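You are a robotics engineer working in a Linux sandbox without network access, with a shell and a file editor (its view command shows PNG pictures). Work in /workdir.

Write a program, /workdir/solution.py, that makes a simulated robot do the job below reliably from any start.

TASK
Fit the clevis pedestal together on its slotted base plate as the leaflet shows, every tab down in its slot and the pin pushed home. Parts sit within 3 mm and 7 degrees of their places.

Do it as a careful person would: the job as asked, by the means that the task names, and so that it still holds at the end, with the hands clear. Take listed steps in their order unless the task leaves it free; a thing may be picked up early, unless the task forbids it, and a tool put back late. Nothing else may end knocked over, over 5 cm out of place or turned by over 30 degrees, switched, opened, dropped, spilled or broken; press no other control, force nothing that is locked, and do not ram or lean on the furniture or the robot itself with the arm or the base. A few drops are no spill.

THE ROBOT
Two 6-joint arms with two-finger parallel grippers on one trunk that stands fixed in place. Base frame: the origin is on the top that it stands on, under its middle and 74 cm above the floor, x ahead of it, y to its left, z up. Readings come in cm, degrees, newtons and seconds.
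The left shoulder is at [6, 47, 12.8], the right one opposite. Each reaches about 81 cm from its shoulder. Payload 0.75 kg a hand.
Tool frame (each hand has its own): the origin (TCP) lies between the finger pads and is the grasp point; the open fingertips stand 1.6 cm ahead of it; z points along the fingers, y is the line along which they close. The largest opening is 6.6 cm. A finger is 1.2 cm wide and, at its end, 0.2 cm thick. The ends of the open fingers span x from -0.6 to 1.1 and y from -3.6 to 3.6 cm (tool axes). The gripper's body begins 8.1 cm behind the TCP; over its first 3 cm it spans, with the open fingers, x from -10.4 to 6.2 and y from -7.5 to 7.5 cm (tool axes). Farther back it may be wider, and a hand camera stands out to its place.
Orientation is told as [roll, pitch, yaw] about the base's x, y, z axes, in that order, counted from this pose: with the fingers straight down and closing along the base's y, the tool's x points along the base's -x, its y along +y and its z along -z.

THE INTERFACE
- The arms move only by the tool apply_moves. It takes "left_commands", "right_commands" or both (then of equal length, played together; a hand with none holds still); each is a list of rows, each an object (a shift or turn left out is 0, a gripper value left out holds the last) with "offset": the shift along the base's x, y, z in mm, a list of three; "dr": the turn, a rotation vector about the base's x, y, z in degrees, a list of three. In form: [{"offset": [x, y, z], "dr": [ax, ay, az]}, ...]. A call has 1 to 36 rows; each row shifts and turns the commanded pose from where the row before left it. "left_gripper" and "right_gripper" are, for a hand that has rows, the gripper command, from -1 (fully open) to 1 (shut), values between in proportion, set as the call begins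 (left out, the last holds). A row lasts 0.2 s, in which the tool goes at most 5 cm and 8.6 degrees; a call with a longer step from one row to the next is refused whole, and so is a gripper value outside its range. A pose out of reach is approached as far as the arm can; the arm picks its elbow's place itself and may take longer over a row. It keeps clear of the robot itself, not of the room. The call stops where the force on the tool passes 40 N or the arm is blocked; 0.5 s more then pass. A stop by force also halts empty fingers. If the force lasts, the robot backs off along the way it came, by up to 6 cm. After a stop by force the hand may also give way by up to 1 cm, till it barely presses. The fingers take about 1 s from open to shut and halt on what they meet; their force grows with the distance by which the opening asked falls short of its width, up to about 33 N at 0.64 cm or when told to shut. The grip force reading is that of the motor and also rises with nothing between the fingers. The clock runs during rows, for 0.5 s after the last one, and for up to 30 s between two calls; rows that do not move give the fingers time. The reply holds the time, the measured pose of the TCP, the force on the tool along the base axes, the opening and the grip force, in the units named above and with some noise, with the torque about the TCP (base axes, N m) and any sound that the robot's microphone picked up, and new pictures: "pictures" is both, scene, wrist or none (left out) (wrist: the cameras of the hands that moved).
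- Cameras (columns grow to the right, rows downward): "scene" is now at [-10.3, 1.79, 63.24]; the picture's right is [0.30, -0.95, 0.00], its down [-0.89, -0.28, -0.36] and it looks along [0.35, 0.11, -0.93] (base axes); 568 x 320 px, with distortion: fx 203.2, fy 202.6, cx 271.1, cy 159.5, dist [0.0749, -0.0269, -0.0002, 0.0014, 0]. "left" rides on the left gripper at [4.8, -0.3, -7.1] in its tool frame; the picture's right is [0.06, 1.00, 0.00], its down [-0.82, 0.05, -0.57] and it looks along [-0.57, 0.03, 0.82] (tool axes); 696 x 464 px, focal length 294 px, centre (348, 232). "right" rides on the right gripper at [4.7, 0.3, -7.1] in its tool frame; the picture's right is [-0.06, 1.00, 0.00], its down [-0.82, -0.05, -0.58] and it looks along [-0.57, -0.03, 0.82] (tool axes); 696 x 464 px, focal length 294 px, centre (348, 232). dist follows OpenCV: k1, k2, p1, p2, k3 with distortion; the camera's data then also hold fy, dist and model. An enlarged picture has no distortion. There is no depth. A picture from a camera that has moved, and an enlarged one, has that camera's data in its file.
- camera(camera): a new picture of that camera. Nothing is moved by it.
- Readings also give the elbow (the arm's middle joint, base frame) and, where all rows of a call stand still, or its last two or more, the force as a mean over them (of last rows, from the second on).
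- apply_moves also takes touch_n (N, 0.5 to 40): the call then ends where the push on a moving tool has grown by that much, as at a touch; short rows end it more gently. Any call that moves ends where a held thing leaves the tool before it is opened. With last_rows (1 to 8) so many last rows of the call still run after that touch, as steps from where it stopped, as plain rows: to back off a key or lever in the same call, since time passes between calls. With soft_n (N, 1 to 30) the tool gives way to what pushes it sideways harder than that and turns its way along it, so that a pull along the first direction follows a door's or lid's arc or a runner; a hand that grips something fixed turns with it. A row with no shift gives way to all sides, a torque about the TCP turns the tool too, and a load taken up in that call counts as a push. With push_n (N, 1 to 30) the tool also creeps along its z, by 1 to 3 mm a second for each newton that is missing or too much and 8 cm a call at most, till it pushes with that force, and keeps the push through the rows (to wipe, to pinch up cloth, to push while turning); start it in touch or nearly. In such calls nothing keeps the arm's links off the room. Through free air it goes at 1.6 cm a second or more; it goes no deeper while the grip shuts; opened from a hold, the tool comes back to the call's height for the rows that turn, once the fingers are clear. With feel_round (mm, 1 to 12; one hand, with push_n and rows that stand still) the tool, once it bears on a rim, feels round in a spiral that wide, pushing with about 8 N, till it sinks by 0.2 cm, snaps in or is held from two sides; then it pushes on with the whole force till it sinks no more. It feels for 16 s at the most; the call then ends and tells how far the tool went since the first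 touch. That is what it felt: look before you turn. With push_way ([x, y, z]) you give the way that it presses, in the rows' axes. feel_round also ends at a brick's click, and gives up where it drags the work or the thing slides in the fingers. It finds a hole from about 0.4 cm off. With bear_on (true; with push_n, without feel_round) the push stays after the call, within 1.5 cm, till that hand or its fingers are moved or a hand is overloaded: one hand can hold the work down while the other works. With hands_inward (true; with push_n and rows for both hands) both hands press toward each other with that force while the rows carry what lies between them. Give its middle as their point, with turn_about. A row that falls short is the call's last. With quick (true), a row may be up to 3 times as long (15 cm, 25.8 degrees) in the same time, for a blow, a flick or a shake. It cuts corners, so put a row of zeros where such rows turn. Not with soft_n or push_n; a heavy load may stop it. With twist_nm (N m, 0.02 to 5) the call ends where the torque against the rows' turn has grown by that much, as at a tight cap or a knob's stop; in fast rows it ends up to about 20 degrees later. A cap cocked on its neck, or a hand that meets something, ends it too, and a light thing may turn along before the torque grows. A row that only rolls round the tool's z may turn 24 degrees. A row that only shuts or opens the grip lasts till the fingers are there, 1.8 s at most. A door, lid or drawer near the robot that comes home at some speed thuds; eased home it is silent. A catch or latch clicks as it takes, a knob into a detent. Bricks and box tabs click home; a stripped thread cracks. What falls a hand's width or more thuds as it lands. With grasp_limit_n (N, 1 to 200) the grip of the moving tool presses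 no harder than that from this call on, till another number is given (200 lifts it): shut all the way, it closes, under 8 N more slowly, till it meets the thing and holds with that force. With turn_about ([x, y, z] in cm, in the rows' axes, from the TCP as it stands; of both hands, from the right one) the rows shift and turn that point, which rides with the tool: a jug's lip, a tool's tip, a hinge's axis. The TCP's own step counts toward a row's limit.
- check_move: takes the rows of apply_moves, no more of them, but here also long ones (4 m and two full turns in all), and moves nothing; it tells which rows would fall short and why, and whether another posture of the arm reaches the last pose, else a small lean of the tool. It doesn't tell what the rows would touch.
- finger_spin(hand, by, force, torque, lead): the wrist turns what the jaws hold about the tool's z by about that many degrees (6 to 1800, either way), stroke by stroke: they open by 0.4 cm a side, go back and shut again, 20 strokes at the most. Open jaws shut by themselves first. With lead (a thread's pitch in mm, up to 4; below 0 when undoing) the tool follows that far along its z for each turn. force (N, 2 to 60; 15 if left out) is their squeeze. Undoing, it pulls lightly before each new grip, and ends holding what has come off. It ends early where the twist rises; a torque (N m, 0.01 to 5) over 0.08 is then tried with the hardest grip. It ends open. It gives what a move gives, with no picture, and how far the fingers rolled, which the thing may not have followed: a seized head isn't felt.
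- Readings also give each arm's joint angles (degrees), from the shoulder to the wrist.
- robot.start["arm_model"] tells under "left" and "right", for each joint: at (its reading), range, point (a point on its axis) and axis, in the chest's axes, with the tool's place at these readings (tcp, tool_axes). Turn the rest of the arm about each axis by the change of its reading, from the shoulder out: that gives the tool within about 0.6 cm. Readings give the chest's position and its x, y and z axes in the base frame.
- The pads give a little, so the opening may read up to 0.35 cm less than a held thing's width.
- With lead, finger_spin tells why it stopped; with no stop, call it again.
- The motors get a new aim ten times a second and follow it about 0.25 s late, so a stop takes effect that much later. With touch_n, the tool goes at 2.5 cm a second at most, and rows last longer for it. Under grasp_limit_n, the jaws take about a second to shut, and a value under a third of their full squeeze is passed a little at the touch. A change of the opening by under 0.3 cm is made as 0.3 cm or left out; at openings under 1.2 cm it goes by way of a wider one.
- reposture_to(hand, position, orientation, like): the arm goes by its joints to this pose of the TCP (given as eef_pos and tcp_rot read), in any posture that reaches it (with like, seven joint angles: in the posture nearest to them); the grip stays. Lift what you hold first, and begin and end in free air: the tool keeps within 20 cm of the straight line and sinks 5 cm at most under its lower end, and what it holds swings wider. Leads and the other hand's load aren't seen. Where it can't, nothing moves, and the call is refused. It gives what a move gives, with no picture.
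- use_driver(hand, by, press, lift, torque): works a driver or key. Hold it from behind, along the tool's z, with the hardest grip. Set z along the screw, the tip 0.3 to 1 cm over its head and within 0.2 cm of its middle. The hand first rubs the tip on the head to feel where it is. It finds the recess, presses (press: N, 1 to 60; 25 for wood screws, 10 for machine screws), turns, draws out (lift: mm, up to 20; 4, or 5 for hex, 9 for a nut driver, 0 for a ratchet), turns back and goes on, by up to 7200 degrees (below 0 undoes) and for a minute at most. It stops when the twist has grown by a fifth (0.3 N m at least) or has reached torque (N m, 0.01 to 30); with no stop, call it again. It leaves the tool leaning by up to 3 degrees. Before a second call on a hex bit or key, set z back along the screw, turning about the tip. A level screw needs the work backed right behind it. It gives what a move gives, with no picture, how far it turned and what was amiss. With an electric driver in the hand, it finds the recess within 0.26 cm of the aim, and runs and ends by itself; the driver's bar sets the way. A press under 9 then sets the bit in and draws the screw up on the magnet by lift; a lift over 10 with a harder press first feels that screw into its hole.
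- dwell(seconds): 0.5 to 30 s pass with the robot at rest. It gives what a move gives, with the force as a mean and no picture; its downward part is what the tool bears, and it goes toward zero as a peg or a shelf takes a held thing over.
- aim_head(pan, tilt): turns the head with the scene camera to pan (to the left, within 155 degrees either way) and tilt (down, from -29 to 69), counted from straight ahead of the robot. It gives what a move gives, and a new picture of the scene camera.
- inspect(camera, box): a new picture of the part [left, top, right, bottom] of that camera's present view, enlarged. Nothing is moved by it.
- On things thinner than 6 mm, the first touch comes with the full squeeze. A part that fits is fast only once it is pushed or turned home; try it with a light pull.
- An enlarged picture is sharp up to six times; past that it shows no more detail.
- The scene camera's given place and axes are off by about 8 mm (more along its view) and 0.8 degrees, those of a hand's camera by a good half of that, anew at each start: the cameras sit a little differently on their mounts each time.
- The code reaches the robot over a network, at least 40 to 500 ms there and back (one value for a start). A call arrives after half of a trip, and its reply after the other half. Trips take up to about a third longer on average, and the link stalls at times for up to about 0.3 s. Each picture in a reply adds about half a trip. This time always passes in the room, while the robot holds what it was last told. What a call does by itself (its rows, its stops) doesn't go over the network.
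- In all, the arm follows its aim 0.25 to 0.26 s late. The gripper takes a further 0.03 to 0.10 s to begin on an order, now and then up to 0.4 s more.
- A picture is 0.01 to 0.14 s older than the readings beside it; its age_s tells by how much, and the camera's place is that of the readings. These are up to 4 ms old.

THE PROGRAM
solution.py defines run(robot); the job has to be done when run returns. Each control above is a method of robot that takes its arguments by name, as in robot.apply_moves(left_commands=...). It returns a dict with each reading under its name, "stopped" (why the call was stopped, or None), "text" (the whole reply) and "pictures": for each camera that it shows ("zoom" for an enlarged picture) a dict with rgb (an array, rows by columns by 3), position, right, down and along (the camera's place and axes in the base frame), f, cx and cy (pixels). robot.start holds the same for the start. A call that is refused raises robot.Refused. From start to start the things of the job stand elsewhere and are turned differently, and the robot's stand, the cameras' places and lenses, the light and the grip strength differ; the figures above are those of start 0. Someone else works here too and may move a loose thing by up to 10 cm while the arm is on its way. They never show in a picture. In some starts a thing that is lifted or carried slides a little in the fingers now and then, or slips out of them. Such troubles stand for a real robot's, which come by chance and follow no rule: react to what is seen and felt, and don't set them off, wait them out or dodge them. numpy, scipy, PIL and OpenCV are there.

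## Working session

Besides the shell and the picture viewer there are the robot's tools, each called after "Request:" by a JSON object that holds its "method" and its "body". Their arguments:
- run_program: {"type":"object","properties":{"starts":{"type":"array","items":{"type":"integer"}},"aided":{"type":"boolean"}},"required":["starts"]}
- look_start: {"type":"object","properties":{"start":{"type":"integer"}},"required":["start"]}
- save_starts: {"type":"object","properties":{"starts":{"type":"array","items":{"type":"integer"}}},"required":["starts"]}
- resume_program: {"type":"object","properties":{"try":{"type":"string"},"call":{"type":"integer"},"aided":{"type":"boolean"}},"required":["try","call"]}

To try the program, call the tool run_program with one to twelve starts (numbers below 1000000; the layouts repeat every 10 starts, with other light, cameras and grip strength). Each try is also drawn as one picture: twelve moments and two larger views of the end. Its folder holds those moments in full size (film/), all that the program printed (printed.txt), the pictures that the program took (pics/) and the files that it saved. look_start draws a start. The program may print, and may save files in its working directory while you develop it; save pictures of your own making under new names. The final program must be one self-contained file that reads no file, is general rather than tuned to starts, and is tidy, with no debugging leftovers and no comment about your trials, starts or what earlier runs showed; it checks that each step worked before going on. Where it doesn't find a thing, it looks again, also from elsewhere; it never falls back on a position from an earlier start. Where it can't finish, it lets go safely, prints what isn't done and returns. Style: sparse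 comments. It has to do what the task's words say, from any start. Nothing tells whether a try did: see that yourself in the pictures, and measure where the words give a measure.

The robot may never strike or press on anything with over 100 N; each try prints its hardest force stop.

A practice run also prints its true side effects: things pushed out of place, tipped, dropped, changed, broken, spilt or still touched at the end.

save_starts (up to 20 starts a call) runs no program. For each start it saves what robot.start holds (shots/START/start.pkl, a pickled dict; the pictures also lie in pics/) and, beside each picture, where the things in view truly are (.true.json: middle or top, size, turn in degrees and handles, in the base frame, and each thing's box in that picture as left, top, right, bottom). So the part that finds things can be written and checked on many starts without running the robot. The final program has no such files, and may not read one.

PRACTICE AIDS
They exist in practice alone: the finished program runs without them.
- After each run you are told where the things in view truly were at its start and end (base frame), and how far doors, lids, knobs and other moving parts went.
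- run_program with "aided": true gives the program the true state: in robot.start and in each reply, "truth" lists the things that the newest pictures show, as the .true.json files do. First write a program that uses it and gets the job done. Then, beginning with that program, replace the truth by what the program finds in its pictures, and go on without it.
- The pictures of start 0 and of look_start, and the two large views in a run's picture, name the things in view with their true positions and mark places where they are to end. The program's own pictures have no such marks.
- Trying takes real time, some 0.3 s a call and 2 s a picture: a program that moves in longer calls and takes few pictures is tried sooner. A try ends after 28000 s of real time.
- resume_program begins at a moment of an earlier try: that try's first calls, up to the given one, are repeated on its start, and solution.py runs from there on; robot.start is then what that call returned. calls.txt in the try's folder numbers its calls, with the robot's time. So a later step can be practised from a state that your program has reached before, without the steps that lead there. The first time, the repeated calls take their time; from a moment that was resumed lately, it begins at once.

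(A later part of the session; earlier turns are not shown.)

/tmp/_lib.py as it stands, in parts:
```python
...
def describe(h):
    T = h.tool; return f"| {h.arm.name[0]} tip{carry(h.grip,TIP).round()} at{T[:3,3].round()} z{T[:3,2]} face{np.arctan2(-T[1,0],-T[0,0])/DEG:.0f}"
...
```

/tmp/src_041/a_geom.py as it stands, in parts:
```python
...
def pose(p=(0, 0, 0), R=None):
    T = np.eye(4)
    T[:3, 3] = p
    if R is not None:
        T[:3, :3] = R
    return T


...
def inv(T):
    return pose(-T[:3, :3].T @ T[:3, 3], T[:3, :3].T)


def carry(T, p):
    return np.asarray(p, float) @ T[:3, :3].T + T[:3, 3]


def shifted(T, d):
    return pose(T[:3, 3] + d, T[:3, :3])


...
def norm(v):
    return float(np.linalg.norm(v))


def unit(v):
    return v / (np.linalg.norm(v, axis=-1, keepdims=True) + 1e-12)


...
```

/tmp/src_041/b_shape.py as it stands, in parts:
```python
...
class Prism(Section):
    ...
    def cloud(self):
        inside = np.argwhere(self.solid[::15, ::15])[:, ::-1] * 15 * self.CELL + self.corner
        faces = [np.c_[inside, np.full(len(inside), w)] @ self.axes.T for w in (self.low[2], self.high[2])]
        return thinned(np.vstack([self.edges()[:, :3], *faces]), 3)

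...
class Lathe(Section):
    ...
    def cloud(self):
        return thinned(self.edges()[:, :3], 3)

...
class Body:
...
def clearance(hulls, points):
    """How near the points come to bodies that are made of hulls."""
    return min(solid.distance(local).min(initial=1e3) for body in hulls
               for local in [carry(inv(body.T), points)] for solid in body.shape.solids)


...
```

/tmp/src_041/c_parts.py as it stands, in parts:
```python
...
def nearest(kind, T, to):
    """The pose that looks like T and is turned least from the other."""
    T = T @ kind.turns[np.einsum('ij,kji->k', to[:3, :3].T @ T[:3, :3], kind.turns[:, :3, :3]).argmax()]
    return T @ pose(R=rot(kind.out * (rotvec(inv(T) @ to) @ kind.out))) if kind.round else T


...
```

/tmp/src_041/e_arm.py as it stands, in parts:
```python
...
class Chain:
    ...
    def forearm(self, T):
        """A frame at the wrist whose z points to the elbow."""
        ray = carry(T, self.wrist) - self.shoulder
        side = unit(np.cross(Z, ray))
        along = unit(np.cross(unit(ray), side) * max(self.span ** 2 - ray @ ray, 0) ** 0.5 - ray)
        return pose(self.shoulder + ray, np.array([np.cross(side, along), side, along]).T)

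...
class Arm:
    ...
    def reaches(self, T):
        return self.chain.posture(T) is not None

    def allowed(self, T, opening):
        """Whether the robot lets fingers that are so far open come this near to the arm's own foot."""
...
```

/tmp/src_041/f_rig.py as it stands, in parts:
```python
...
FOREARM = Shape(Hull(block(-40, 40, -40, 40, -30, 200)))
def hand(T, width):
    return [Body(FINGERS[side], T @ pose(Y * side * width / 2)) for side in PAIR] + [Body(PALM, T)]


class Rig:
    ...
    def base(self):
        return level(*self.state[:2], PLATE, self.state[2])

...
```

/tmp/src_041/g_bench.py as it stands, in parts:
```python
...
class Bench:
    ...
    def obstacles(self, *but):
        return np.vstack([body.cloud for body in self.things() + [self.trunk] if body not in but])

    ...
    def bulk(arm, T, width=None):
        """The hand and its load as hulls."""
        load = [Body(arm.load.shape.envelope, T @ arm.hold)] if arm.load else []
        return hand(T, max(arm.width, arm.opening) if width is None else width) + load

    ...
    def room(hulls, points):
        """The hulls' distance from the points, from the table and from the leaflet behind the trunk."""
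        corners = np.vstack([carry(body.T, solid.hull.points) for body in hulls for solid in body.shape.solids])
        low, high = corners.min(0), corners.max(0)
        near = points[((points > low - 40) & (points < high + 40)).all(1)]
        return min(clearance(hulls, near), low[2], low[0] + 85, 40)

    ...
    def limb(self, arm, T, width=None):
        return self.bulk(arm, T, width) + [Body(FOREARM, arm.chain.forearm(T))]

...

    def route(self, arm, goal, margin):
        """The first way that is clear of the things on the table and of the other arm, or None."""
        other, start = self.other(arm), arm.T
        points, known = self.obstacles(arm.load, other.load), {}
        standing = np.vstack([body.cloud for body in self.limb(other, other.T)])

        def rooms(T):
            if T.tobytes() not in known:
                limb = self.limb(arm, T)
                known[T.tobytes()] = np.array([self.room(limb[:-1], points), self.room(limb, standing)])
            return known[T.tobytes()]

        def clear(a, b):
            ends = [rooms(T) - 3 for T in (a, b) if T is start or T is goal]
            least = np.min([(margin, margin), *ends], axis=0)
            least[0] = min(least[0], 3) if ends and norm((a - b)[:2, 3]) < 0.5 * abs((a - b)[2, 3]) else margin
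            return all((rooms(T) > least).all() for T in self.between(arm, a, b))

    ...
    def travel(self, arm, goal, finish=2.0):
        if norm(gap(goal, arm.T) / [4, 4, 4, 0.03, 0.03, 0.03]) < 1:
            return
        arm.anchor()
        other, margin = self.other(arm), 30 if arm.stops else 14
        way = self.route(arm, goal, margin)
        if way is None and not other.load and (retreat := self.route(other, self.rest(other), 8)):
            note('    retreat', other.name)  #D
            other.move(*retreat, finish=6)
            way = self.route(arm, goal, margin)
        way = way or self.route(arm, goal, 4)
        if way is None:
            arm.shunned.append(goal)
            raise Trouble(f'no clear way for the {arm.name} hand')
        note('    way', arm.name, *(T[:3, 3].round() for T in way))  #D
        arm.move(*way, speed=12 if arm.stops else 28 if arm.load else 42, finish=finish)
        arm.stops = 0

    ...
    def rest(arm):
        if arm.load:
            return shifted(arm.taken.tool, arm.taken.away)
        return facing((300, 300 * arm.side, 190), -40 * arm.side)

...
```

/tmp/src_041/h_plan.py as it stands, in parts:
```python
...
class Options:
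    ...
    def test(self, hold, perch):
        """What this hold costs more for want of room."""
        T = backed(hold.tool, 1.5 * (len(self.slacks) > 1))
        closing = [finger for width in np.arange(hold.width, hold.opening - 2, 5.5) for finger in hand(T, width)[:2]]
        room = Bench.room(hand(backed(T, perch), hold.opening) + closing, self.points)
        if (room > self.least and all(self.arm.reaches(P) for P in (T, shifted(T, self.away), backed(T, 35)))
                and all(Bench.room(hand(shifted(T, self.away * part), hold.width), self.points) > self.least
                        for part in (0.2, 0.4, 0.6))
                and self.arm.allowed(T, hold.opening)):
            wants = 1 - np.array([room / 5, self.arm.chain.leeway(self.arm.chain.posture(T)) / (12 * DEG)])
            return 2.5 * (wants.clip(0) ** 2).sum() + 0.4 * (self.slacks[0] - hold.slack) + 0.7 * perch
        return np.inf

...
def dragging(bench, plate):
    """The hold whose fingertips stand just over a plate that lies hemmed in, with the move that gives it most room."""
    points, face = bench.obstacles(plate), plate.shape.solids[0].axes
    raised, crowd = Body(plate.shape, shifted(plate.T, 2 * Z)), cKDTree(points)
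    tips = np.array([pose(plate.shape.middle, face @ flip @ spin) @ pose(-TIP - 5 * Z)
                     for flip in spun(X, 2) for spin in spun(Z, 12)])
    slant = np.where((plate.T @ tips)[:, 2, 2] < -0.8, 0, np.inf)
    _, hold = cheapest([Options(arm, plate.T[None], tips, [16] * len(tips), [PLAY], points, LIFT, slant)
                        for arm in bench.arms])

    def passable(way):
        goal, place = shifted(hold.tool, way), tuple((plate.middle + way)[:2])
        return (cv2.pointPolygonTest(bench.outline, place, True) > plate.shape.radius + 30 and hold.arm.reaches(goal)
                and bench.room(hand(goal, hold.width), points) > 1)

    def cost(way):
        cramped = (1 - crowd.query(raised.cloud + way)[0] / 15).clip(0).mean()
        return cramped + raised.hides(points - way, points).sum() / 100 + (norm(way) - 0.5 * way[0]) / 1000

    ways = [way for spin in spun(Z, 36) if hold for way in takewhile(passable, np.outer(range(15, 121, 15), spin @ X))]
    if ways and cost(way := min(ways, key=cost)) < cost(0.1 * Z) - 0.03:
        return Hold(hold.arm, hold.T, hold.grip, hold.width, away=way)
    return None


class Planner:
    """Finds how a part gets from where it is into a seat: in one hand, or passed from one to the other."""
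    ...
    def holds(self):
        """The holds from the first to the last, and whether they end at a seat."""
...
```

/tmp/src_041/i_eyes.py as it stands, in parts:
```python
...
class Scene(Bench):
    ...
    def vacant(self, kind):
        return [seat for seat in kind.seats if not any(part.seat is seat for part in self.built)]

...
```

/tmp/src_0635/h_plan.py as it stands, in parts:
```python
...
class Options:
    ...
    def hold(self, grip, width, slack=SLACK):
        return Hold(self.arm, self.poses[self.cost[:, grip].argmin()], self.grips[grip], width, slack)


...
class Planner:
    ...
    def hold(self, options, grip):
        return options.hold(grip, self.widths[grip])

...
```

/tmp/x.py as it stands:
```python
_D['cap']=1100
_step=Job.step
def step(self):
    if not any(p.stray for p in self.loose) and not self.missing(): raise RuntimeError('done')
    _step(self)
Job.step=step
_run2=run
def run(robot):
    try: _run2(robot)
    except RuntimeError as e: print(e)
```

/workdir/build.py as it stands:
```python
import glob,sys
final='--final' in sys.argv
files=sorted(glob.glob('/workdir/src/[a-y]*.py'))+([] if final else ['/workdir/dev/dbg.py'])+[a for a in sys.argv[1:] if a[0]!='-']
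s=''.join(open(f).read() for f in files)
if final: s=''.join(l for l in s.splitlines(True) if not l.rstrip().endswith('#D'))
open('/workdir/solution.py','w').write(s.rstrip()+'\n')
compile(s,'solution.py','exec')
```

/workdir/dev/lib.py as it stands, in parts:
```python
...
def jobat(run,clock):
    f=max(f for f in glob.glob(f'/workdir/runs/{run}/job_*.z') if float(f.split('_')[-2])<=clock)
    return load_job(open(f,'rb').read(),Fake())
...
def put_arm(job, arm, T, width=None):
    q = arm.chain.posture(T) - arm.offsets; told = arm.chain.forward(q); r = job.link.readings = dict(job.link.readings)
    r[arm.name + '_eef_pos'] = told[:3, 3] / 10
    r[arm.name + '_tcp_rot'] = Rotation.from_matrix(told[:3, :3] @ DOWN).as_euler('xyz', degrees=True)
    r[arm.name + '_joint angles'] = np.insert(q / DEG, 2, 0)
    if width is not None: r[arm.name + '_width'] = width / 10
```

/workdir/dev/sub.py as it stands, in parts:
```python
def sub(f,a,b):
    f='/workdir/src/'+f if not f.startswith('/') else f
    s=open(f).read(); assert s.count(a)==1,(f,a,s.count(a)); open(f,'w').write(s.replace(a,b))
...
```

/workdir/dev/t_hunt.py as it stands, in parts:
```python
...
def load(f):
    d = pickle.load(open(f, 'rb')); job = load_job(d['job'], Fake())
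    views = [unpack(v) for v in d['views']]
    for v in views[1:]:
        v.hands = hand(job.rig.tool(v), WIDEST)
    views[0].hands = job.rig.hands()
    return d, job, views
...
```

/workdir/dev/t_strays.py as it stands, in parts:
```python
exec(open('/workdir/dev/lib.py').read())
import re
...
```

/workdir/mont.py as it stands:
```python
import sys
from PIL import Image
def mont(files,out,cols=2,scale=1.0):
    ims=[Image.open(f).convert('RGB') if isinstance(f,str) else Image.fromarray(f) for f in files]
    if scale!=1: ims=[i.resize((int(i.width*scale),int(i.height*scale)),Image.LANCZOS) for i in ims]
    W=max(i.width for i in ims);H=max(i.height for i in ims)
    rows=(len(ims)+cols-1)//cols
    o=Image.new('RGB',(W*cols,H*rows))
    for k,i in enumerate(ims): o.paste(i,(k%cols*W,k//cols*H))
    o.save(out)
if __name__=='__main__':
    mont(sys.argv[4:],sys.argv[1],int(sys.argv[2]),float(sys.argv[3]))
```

View /workdir/runs/041_start83/film.png

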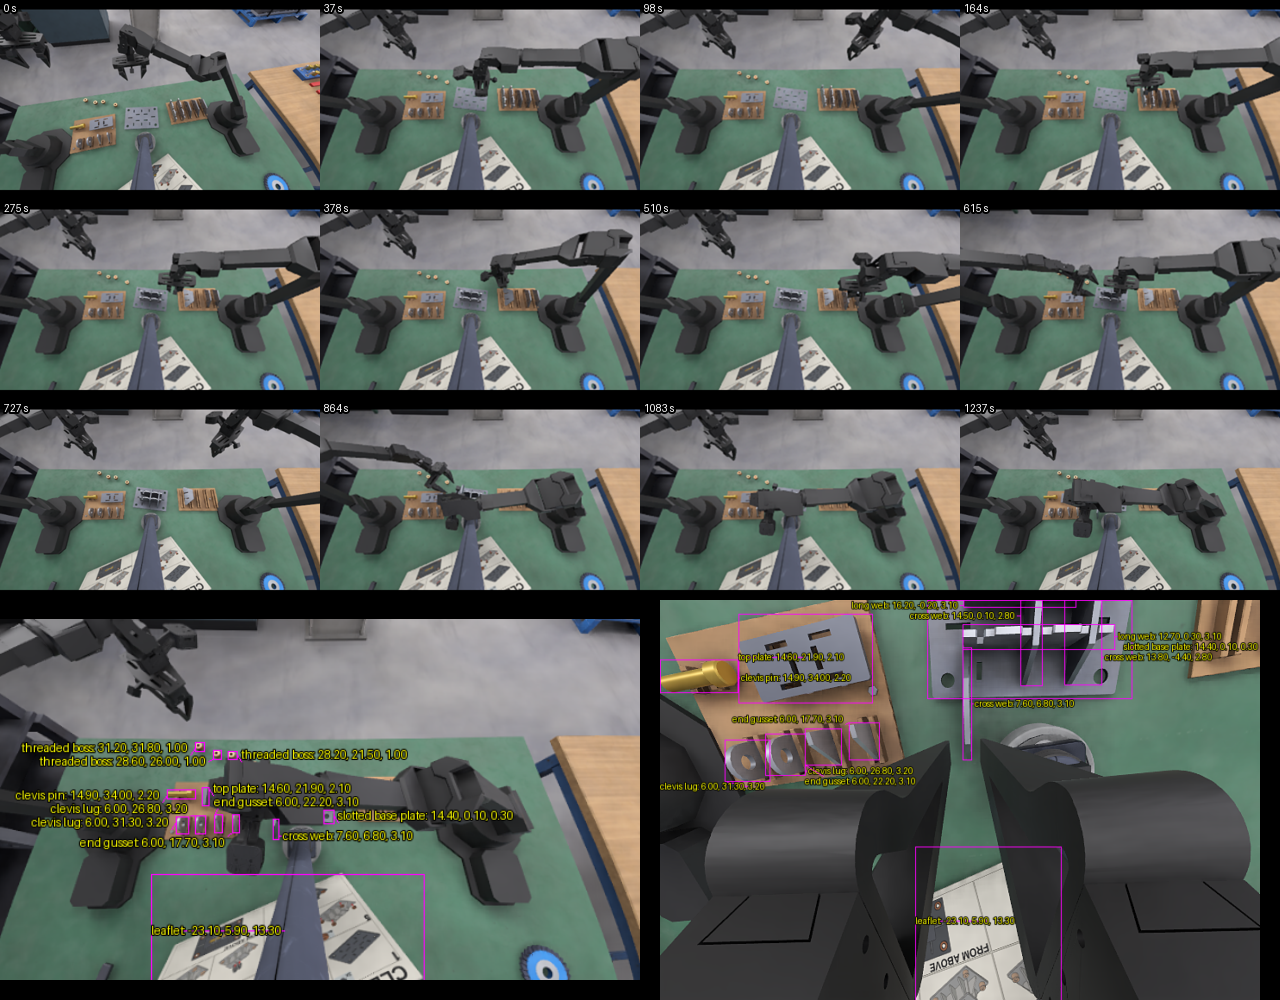

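```bash
cd /workdir; sed -n 1,16p src/f_rig.py; cat > /tmp/t.py <<'E'
exec(open('/workdir/dev/lib.py').read())
job=jobat('041_start83',921); arm=job.arms[1]; other=job.arms[0]
print(arm.T)
print('trunk room hand',job.room(hand(arm.T,arm.width),job.trunk.cloud), [clearance([b],job.trunk.cloud) for b in job.limb(arm,arm.T)])
print('wrist',carry(arm.T,arm.chain.wrist), 'forearm', arm.chain.forearm(arm.T))
pts=job.obstacles(arm.load)
for dz in range(0,130,12):
    T=shifted(arm.T,Z*dz); print(dz, job.room(job.bulk(arm,T),pts), job.room(hand(T,arm.width),job.trunk.cloud), arm.reaches(T))
seat=job.vacant(arm.load.kind)[0]
g=nearest(arm.load.kind,job.rig.base@seat,arm.load.T)@inv(arm.hold)
for dz in (0,25,50,75):
    T=shifted(g,Z*dz); print('goal',dz,[clearance([b],job.trunk.cloud) for b in job.limb(arm,T)],carry(T,arm.chain.wrist))
put_arm(job,other,job.rest(other))
pl=Planner(job,arm.load); holds,seated=pl.holds(); print(pl.cost,[describe(h) for h in holds],seated)
print('rest',job.rest(arm), job.room(job.bulk(arm,job.rest(arm)),pts))
for m in (14,4): print(m, job.route(arm,job.rest(arm),m))
E
python /tmp/t.py
```

```text
# ---------------------------------------------------------------- the hands and the cameras

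FINGER = (block(-2, 7.4, 0, 2.8, 16, 15.9) + block(-22.7, 19.3, 5.5, 27.5, -42, -42.1),
          block(-27, 28, 6, 28, -49, -60) + block(-22.7, 19.3, 6, 28, -42, -81))
FINGER_EDGES = ([(15.14, 19.8, -22), (7.37, 3.6, 16)], [(7.37, 0, 16), (-1.97, 0, 16), (-21.96, 5.43, -40)],
                [(5.74, 4.95, -25), (8.34, 7.28, -41)])
FINGERS = {side: Shape(*(Hull(np.array(piece) * [1, side, 1]) for piece in FINGER)) for side in PAIR}
PALM = Shape(Hull(block(-34, 40, -76, 76, -80, -108)), Hull(block(25, 62, -12, 12, -66, -90)),
             Hull(block(-38, 38, -40, 40, -106, -240)), Hull(block(-114, -30, -24, 24, -104, -152)))
FOREARM = Shape(Hull(block(-40, 40, -40, 40, -30, 200)))


def hand(T, width):
    return [Body(FINGERS[side], T @ pose(Y * side * width / 2)) for side in PAIR] + [Body(PALM, T)]


[[  0.93  -0.11   0.35  70.92]
 [ -0.1   -0.99  -0.03  64.57]
 [  0.35  -0.01  -0.94 167.17]
 [  0.     0.     0.     1.  ]]
trunk room hand -5.4756209626887085 [np.float64(55.982357803399935), np.float64(24.635480740658203), np.float64(7.825664828043074), np.float64(28.029379617707946), np.float64(-4.275288670771495)]
wrist [  1.85  70.25 354.42] forearm [[  0.02  -0.99   0.11   1.85]
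 [ -0.15  -0.11  -0.98  70.25]
 [  0.99   0.    -0.15 354.42]
 [  0.     0.     0.     1.  ]]
0 -5.4756209626887085 -5.4756209626887085 True
12 -5.4756209626887085 -5.4756209626887085 True
24 -5.4756209626887085 -5.4756209626887085 False
36 -5.4756209626887085 -5.4756209626887085 False
48 -5.4756209626887085 -5.4756209626887085 False
60 -5.4756209626887085 -5.4756209626887085 False
72 -5.4756209626887085 -5.4756209626887085 False
84 -5.4756209626887085 -5.4756209626887085 False
96 -5.4756209626887085 -5.4756209626887085 False
108 -5.4756209626887085 -5.4756209626887085 False
120 -5.4756209626887085 -5.4756209626887085 False
goal 0 [np.float64(33.16667506127066), np.float64(2.1793710406543667), np.float64(-5.617719811270845), np.float64(44.155377821276616), np.float64(-38.98639749778201)] [-17.68  62.2  216.8 ]
goal 25 [np.float64(34.15888369607713), np.float64(13.056345984866468), np.float64(-1.813744637701319), np.float64(44.155377821276645), np.float64(-35.48692103358283)] [-17.68  62.2  241.8 ]
goal 50 [np.float64(35.15109233088361), np.float64(23.9088338488421), np.float64(1.5471026890384678), np.float64(44.999704082514285), np.float64(-32.254626961436685)] [-17.68  62.2  266.8 ]
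goal 75 [np.float64(51.561671775033304), np.float64(27.75725181135256), np.float64(2.4951486855338914), np.float64(44.999704082514285), np.float64(-29.130912615749736)] [-17.68  62.2  291.8 ]
5.577510418842126 ['| r tip[31.  0. 44.] at[ 71.  65. 167.] z[ 0.35 -0.03 -0.94] face174', '| r tip[31.  0. 44.] at[ 253. -147.   90.] z[ 0.    0.63 -0.78] face-95', '| l tip[31.  0. 44.] at[257. -62.  90.] z[-0.   -0.63 -0.78] face85', '| l tip[31.  0. 44.] at[192.  46.  61.] z[-0.62  0.03 -0.78] face-8'] True
rest [[  -0.87   -0.01   -0.5   198.13]
 [  -0.43    0.51    0.74 -238.87]
 [   0.25    0.86   -0.45   76.72]
 [   0.      0.      0.      1.  ]] 14.486914266866115
14 None
4 None
```

```bash
cd /workdir; cat > /tmp/t.py <<'E'
exec(open('/workdir/dev/lib.py').read())
import re
job=jobat('041_start83',921); out=[]; n=0
print(job.arms[1].chain.wrist, len(job.trunk.cloud))
mast=np.vstack([s.cloud() for s in job.trunk.shape.solids[:3]])
for log in sorted(glob.glob('/workdir/runs/0[34]*/log.txt')):
    for l in open(log):
        if ' == ' not in l: continue
        for m in re.finditer(r'\| (\w) tip\[.*?\] at\[(.*?)\] z\[(.*?)\]',l):
            arm=job.arms[m[1]=='r']; at=np.array(m[2].split(),float); z=unit(np.array(m[3].split(),float))
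            x=unit(np.cross([.1,1,0],z)); T=pose(at,np.array([x,np.cross(z,x),z]).T); n+=1
            b=[Body(FOREARM,arm.chain.forearm(T))]
            c=clearance(b,job.trunk.cloud)
            if c<15: out.append((round(c),round(clearance(b,mast)),log.split('/')[-2],l[:22],m[0]))
print(n,len(out))
for o in sorted(out)[:45]: print(*o)
E
python /tmp/t.py
```

```text
[  -0.05    0.07 -199.66] 5208
2231 1
-19 -19 041_start83 786 == cross web | r t | r tip[30.  0. 40.] at[109.  54.  58.] z[ 0.5  -0.06 -0.87]
```

```bash
cd /workdir; python - <<'E'
exec(open('/workdir/dev/sub.py').read())
sub('h_plan.py','''                and self.arm.allowed(T, hold.opening)):''','''                and clearance([Body(FOREARM, self.arm.chain.forearm(T))], self.points) > 8
                and self.arm.allowed(T, hold.opening)):''')
sub('h_plan.py','[:, 2, 2] < -0.8, 0','[:, 2, 2] < -0.92, 0')
sub('g_bench.py','def route(self, arm, goal, margin):','def route(self, arm, goal, margin, cornered=False):')
sub('g_bench.py','''            least[0] = min(least[0], 3) if ends and norm((a - b)[:2, 3]) < 0.5 * abs((a - b)[2, 3]) else margin
''','''            steep = norm((a - b)[:2, 3]) < 0.5 * abs((a - b)[2, 3])
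            least[0] = min(least[0], 3) if ends and steep or cornered and a is start else margin
''')
sub('g_bench.py','way = way or self.route(arm, goal, 4)\n','way = way or self.route(arm, goal, 4) or self.route(arm, goal, 8, cornered=True)\n')
E
cat > /tmp/t.py <<'E'
exec(open('/workdir/dev/lib.py').read())
job=jobat('041_start83',921); arm=job.arms[1]; other=job.arms[0]
put_arm(job,other,job.rest(other))
t0=time.time(); w=job.route(arm,job.rest(arm),8,True); print(w and [T[:3,3] for T in w],time.time()-t0)
job=jobat('041_start83',755); part=[p for p in job.loose if p.stray][0]
for tries in (2,3,4):
    part.tries=tries
    try:
        pl=Planner(job,part); holds,seated=pl.holds(); print(tries,pl.cost,*[describe(h) for h in holds],seated); break
    except Trouble as t: print(tries,t)
E
python /tmp/t.py; sed -i "s/1100/1500/" /tmp/x.py; python resume.py 041_start83 921 /tmp/x.py
```

```text
[array([  61.71, -119.2 ,  115.49]), array([ 198.13, -238.87,   76.72])] 0.1885509490966797
2 17.54957760009954 | r tip[30.  0. 40.] at[ 197. -233.   37.] z[-0.5   0.74 -0.45] face27 | r tip[30.  0. 40.] at[189.  44.  58.] z[-0.5   0.06 -0.87] face-7 True
/workdir/runs/041_start83/job_0920_513.z call 513
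```

```bash
cd /workdir; python - <<'E'
exec(open('/workdir/dev/sub.py').read())
sub('g_bench.py','''            steep = norm((a - b)[:2, 3]) < 0.5 * abs((a - b)[2, 3])
            least[0] = min(least[0], 3) if ends and steep or cornered and a is start else margin
''','''            step = (b - a)[:3, 3]
            steep, escaping = norm(step[:2]) < 0.5 * abs(step[2]), cornered and a is start and step[0] > 2 * norm(step[1:])
            least[0] = min(least[0], 3) if ends and (steep or escaping) else margin
''')
sub('g_bench.py','''            step = (b - a)[:3, 3]
            steep, escaping = norm(step[:2]) < 0.5 * abs(step[2]), cornered and a is start and step[0] > 2 * norm(step[1:])
''','''            steep = norm((b - a)[:2, 3]) < 0.5 * abs((b - a)[2, 3])
            escaping = cornered and a is start and (b - a)[0, 3] > 2 * norm((b - a)[1:3, 3])
''')
sub('g_bench.py','''        """The first way that is clear of the things on the table and of the other arm, or None."""''','''        """The first way that is clear of the things on the table and of the other arm, or None.

        A tight place is left upward or, by a cornered hand, away from the trunk.
        """''')
E
sed -i '/^job=jobat(.041_start83.,755/,$d' /tmp/t.py; python /tmp/t.py; python resume.py 041_start83 921 /tmp/x.py
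```

```text
[array([150.  ,  64.57, 167.17]), array([ 198.13, -238.87,   76.72])] 0.21167802810668945
/workdir/runs/041_start83/job_0920_513.z call 513
```

Request:
{"method": "resume_program", "body": {"try": "041_start83", "call": 513, "aided": true}}

```text
start 83: the program ran to its end; ended at 1469 s after 231 calls; force stops 0; side effects: none; picture: runs/042_start83/film.png
truly, at the start (base frame, cm): slotted base plate middle [14.4, 0.1, 0.3], turned 82.0 degrees; long web middle [14.0, -18.0, 3.7], turned -180.0 degrees; end gusset middle [6.0, 17.7, 3.1], turned -180.0 degrees; clevis lug middle [6.0, 26.8, 3.2], turned -180.0 degrees; long web middle [14.0, -22.5, 3.7], turned -180.0 degrees; end gusset middle [6.0, 22.2, 3.1], turned -180.0 degrees; clevis lug middle [6.0, 31.3, 3.2], turned -180.0 degrees; cross web middle [14.0, -27.0, 3.4], turned -180.0 degrees; cross web middle [14.0, -31.5, 3.4], turned -180.0 degrees; cross web middle [14.0, -36.0, 3.4], turned -180.0 degrees; threaded boss middle [24.8, 14.4, 1.0], turned 91.0 degrees; threaded boss middle [28.2, 21.5, 1.0], turned 101.0 degrees; threaded boss middle [28.6, 26.0, 1.0], turned 109.0 degrees; threaded boss middle [31.2, 31.8, 1.0], turned 77.0 degrees; top plate middle [14.6, 21.9, 2.1], turned 92.0 degrees; clevis pin middle [14.9, 34.0, 2.2], turned 90.0 degrees
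truly, at the end (base frame, cm): slotted base plate middle [14.4, 0.1, 0.3], turned 82.0 degrees; long web middle [12.7, 0.3, 3.1], turned -98.0 degrees; end gusset middle [6.0, 17.7, 3.1], turned -180.0 degrees; clevis lug middle [6.0, 26.8, 3.2], turned -180.0 degrees; long web middle [16.2, -0.2, 3.1], turned -98.0 degrees; end gusset middle [6.0, 22.2, 3.1], turned -180.0 degrees; clevis lug middle [6.0, 31.3, 3.2], turned -180.0 degrees; cross web middle [15.1, 4.5, 2.8], turned 172.0 degrees; cross web middle [13.8, -4.4, 2.8], turned 172.0 degrees; cross web middle [14.5, 0.1, 2.8], turned 172.0 degrees; threaded boss middle [24.8, 14.4, 1.0], turned 91.0 degrees; threaded boss middle [28.2, 21.5, 1.0], turned 101.0 degrees; threaded boss middle [28.6, 26.0, 1.0], turned 109.0 degrees; threaded boss middle [31.2, 31.8, 1.0], turned 77.0 degrees; top plate middle [14.6, 21.9, 2.1], turned 92.0 degrees; clevis pin middle [14.9, 34.0, 2.2], turned 90.0 degrees
Setback: the cross web needs another grip
Setback: the cross web needs another grip
Setback: the cross web needs another grip
Setback: the cross web does not go in
Setback: stopped in row 4 (right hand): the held thing left the tool; the commanded pose is now the measured one
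done
```

```bash
cd /workdir; grep -E "==|TROUBLE|hunt|SOUND|grasp|way right" runs/042_start83/log.txt | cut -c1-260
```

```text
921 == cross web | r tip[31.  0. 44.] at[ 71.  65. 167.] z[ 0.35 -0.03 -0.94] face174 | r tip[31.  0. 44.] at[ 253. -147.   90.] z[ 0.    0.63 -0.78] face-95 | l tip[31.  0. 44.] at[257. -62.  90.] z[-0.   -0.63 -0.78] face85 | l tip[31.  0. 44.] at[192.  46. 
942     way right [150.  65. 170.] [ 253. -178.  129.]
975 TROUBLE the cross web needs another grip 
978 == cross web | r tip[-32.   1.  40.] at[ 234. -150.  125.] z[-0.04  0.52 -0.86] face-95 | r tip[-32.   1.  40.] at[ 254. -149.   85.] z[-0.    0.63 -0.77] face-90 | l tip[-32.   1.  40.] at[256. -61.  85.] z[-0.   -0.63 -0.77] face90 | l tip[-32.   1.  40.
983     way right [ 254. -181.  124.]
988 TROUBLE the cross web needs another grip 
998     way right [ 198. -239.   89.] [ 198. -239.   77.]
1005 == cross web | r tip[32. -1. 41.] at[ 236. -153.  119.] z[-0.02  0.53 -0.85] face-91 | r tip[32. -1. 41.] at[ 254. -148.   86.] z[-0.    0.63 -0.77] face-90 | l tip[32. -1. 41.] at[256. -61.  86.] z[ 0.   -0.63 -0.77] face90 | l tip[32. -1. 41.] at[193.  
1019     way right [ 254. -180.  125.]
1028 TROUBLE the cross web needs another grip 
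1038     way right [ 198. -239.   89.] [ 198. -239.   77.]
1045 == cross web | r tip[-32.   1.  40.] at[ 237. -150.  122.] z[-0.03  0.53 -0.85] face-91 | r tip[-32.   1.  40.] at[193.  43.  57.] z[-0.64  0.11 -0.76] face-7 True
1045     way right [ 183. -241.  140.] [296.   7. 140.] [193.  43. 140.] [193.  43. 123.]
1275 TROUBLE the cross web does not go in 
1281     way right [182.  40. 149.] [272.   6. 149.] [ 198. -239.  149.] [ 198. -239.   77.]
1290     way right [ 300. -105.   83.]
1294 TROUBLE stopped in row 4 (right hand): the held thing left the tool; the commanded pose is now the measured one 
1301     way right [ 300. -300.  190.]
1324     way right [ 101. -210.  218.]
1329     way right [ 142. -290.  200.]
1332     way right [ 232. -239.  200.]
1337     way right [ 300. -300.  190.]
1344   hunt cross web 538 0.68 [0.67 0.77 0.52 0.69 0.74] [ 243.79 -166.59   11.58] [ 0.21  0.97 -0.14] 41
1344 == cross web | r tip[ 0. -1. 25.] at[ 243. -160.   26.] z[ 0.15 -0.12 -0.98] face7 | r tip[ 0. -1. 25.] at[ 257. -113.   69.] z[ 0.    0.72 -0.69] face5 | l tip[33.  0. 15.] at[289. -86.  56.] z[-0.   -0.72 -0.69] face14 | l tip[33.  0. 15.] at[187.  44. 
1344     way right [ 231. -118.   81.]
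1389   grasp right 49.6 32.8 [-1.08 -0.29  0.26 -0.08 -0.    0.33]
1396     way right [ 257. -149.  104.]
1412   grasp left 4.4 33.4 [ 0.01 -0.24 -0.12 -0.13 -0.14 -0.04]
1416     way right [ 300. -300.  190.]
1426     way right [118. -95. 147.]
```

```bash
cd /workdir; python build.py --final; python dev/lint.py; cp -r src /tmp/src_043; cp solution.py /tmp/final_043.py; grep -nE "open\(|truth|_D\b|note\(|imwrite|pickle" solution.py; diff final_038.py solution.py; python -c "import solution" && echo ok
```

```text
unused in hides {'eye'}
unused in enter {'attempt'}
attr? 699 part sum
once: []
long: []
8c8
< from itertools import product
---
> from itertools import product, takewhile
418c418
<             pointed = sum((np.abs(wide - end) < 0.4).sum() < 16 for end in (wide.min(), wide.max()))
---
>             pointed = sum(max(1 - (np.abs(wide - end) < 0.4).sum() / 48, 0) for end in (wide.min(), wide.max()))
420c420
<             unsteady = 1.2 + abs(lever) / 26 + 0.5 * pointed
---
>             unsteady = 1.2 + abs(lever) / 26 + pointed * (0.5 + min(abs(lever), 24) / 12)
948a949,954
>     def wipe(self, way):
>         """Has the fingertips bear on what is before them and go along the way."""
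>         rows = [{'offset': [0, 0, 0]}] * 6 + [{'offset': (way / 30).tolist()}] * 30
>         self.link.call('apply_moves', push_n=5, **{self.name + '_commands': rows})
>         self.lose_aim()
> 
1346c1352
<         self.lost, self.searches = [], 0
---
>         self.lost, self.searches, self.drags = [], 0, 0
1437,1438c1443,1447
<     def route(self, arm, goal, margin):
<         """The first way that is clear of the things on the table and of the other arm, or None."""
---
>     def route(self, arm, goal, margin, cornered=False):
>         """The first way that is clear of the things on the table and of the other arm, or None.
> 
>         A tight place is left upward or, by a cornered hand, away from the trunk.
>         """
1452c1461,1463
<             least[0] = min(least[0], 3) if ends and norm((a - b)[:2, 3]) < 0.5 * abs((a - b)[2, 3]) else margin
---
>             steep = norm((b - a)[:2, 3]) < 0.5 * abs((b - a)[2, 3])
>             escaping = cornered and a is start and (b - a)[0, 3] > 2 * norm((b - a)[1:3, 3])
>             least[0] = min(least[0], 3) if ends and (steep or escaping) else margin
1481c1492
<         way = way or self.route(arm, goal, 4)
---
>         way = way or self.route(arm, goal, 4) or self.route(arm, goal, 8, cornered=True)
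1575a1587
>                 and clearance([Body(FOREARM, self.arm.chain.forearm(T))], self.points) > 8
1642a1655,1679
> def dragging(bench, plate):
>     """The hold whose fingertips stand just over a plate that lies hemmed in, with the move that gives it most room."""
>     points, face = bench.obstacles(plate), plate.shape.solids[0].axes
>     raised, crowd = Body(plate.shape, shifted(plate.T, 2 * Z)), cKDTree(points)
>     tips = np.array([pose(plate.shape.middle, face @ flip @ spin) @ pose(-TIP - 5 * Z)
>                      for flip in spun(X, 2) for spin in spun(Z, 12)])
>     slant = np.where((plate.T @ tips)[:, 2, 2] < -0.92, 0, np.inf)
>     _, hold = cheapest([Options(arm, plate.T[None], tips, [16] * len(tips), [PLAY], points, LIFT, slant)
>                         for arm in bench.arms])
> 
>     def passable(way):
>         goal, place = shifted(hold.tool, way), tuple((plate.middle + way)[:2])
>         return (cv2.pointPolygonTest(bench.outline, place, True) > plate.shape.radius + 30 and hold.arm.reaches(goal)
>                 and bench.room(hand(goal, hold.width), points) > 1)
> 
>     def cost(way):
>         cramped = (1 - crowd.query(raised.cloud + way)[0] / 15).clip(0).mean()
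>         return cramped + raised.hides(points - way, points).sum() / 100 + (norm(way) - 0.5 * way[0]) / 1000
> 
>     ways = [way for spin in spun(Z, 36) if hold for way in takewhile(passable, np.outer(range(15, 121, 15), spin @ X))]
>     if ways and cost(way := min(ways, key=cost)) < cost(0.1 * Z) - 0.03:
>         return Hold(hold.arm, hold.T, hold.grip, hold.width, away=way)
>     return None
> 
> 
2314a2352,2370
>     def hemmed_in(self, part):
>         """The hold that frees a fallen plate which has been tried in vain; grips get more tries as this recurs."""
>         fallen = part.stray and not part.kind.round and part.middle[2] < 35
>         return fallen and part.tries == 1 + self.drags % 5 and dragging(self, part)
> 
>     def drag(self, hold, part):
>         """Draws a plate aside under the fingertips, and has it looked for anew."""
>         arm, self.drags = hold.arm, self.drags + 1
>         self.park(self.other(arm))
>         self.approach(hold)
>         part.T, _ = self.spot(arm, part, [part.T], spread(3, 3))
>         arm.opening, goal = hold.width, part.T @ hold.grip
>         arm.move(backed(goal, 30), backed(goal, 12), speed=15)
>         arm.move(goal, speed=3)
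>         arm.wipe(hold.away)
>         part.T = shifted(part.T, 0.7 * (arm.T - goal)[:3, 3])
>         self.lose(part)
>         arm.move(shifted(arm.T, LIFT), speed=8, learn=False)
> 
2335a2392,2393
>         elif hold := not held and self.hemmed_in(part):
>             self.drag(hold, part)
ok
```

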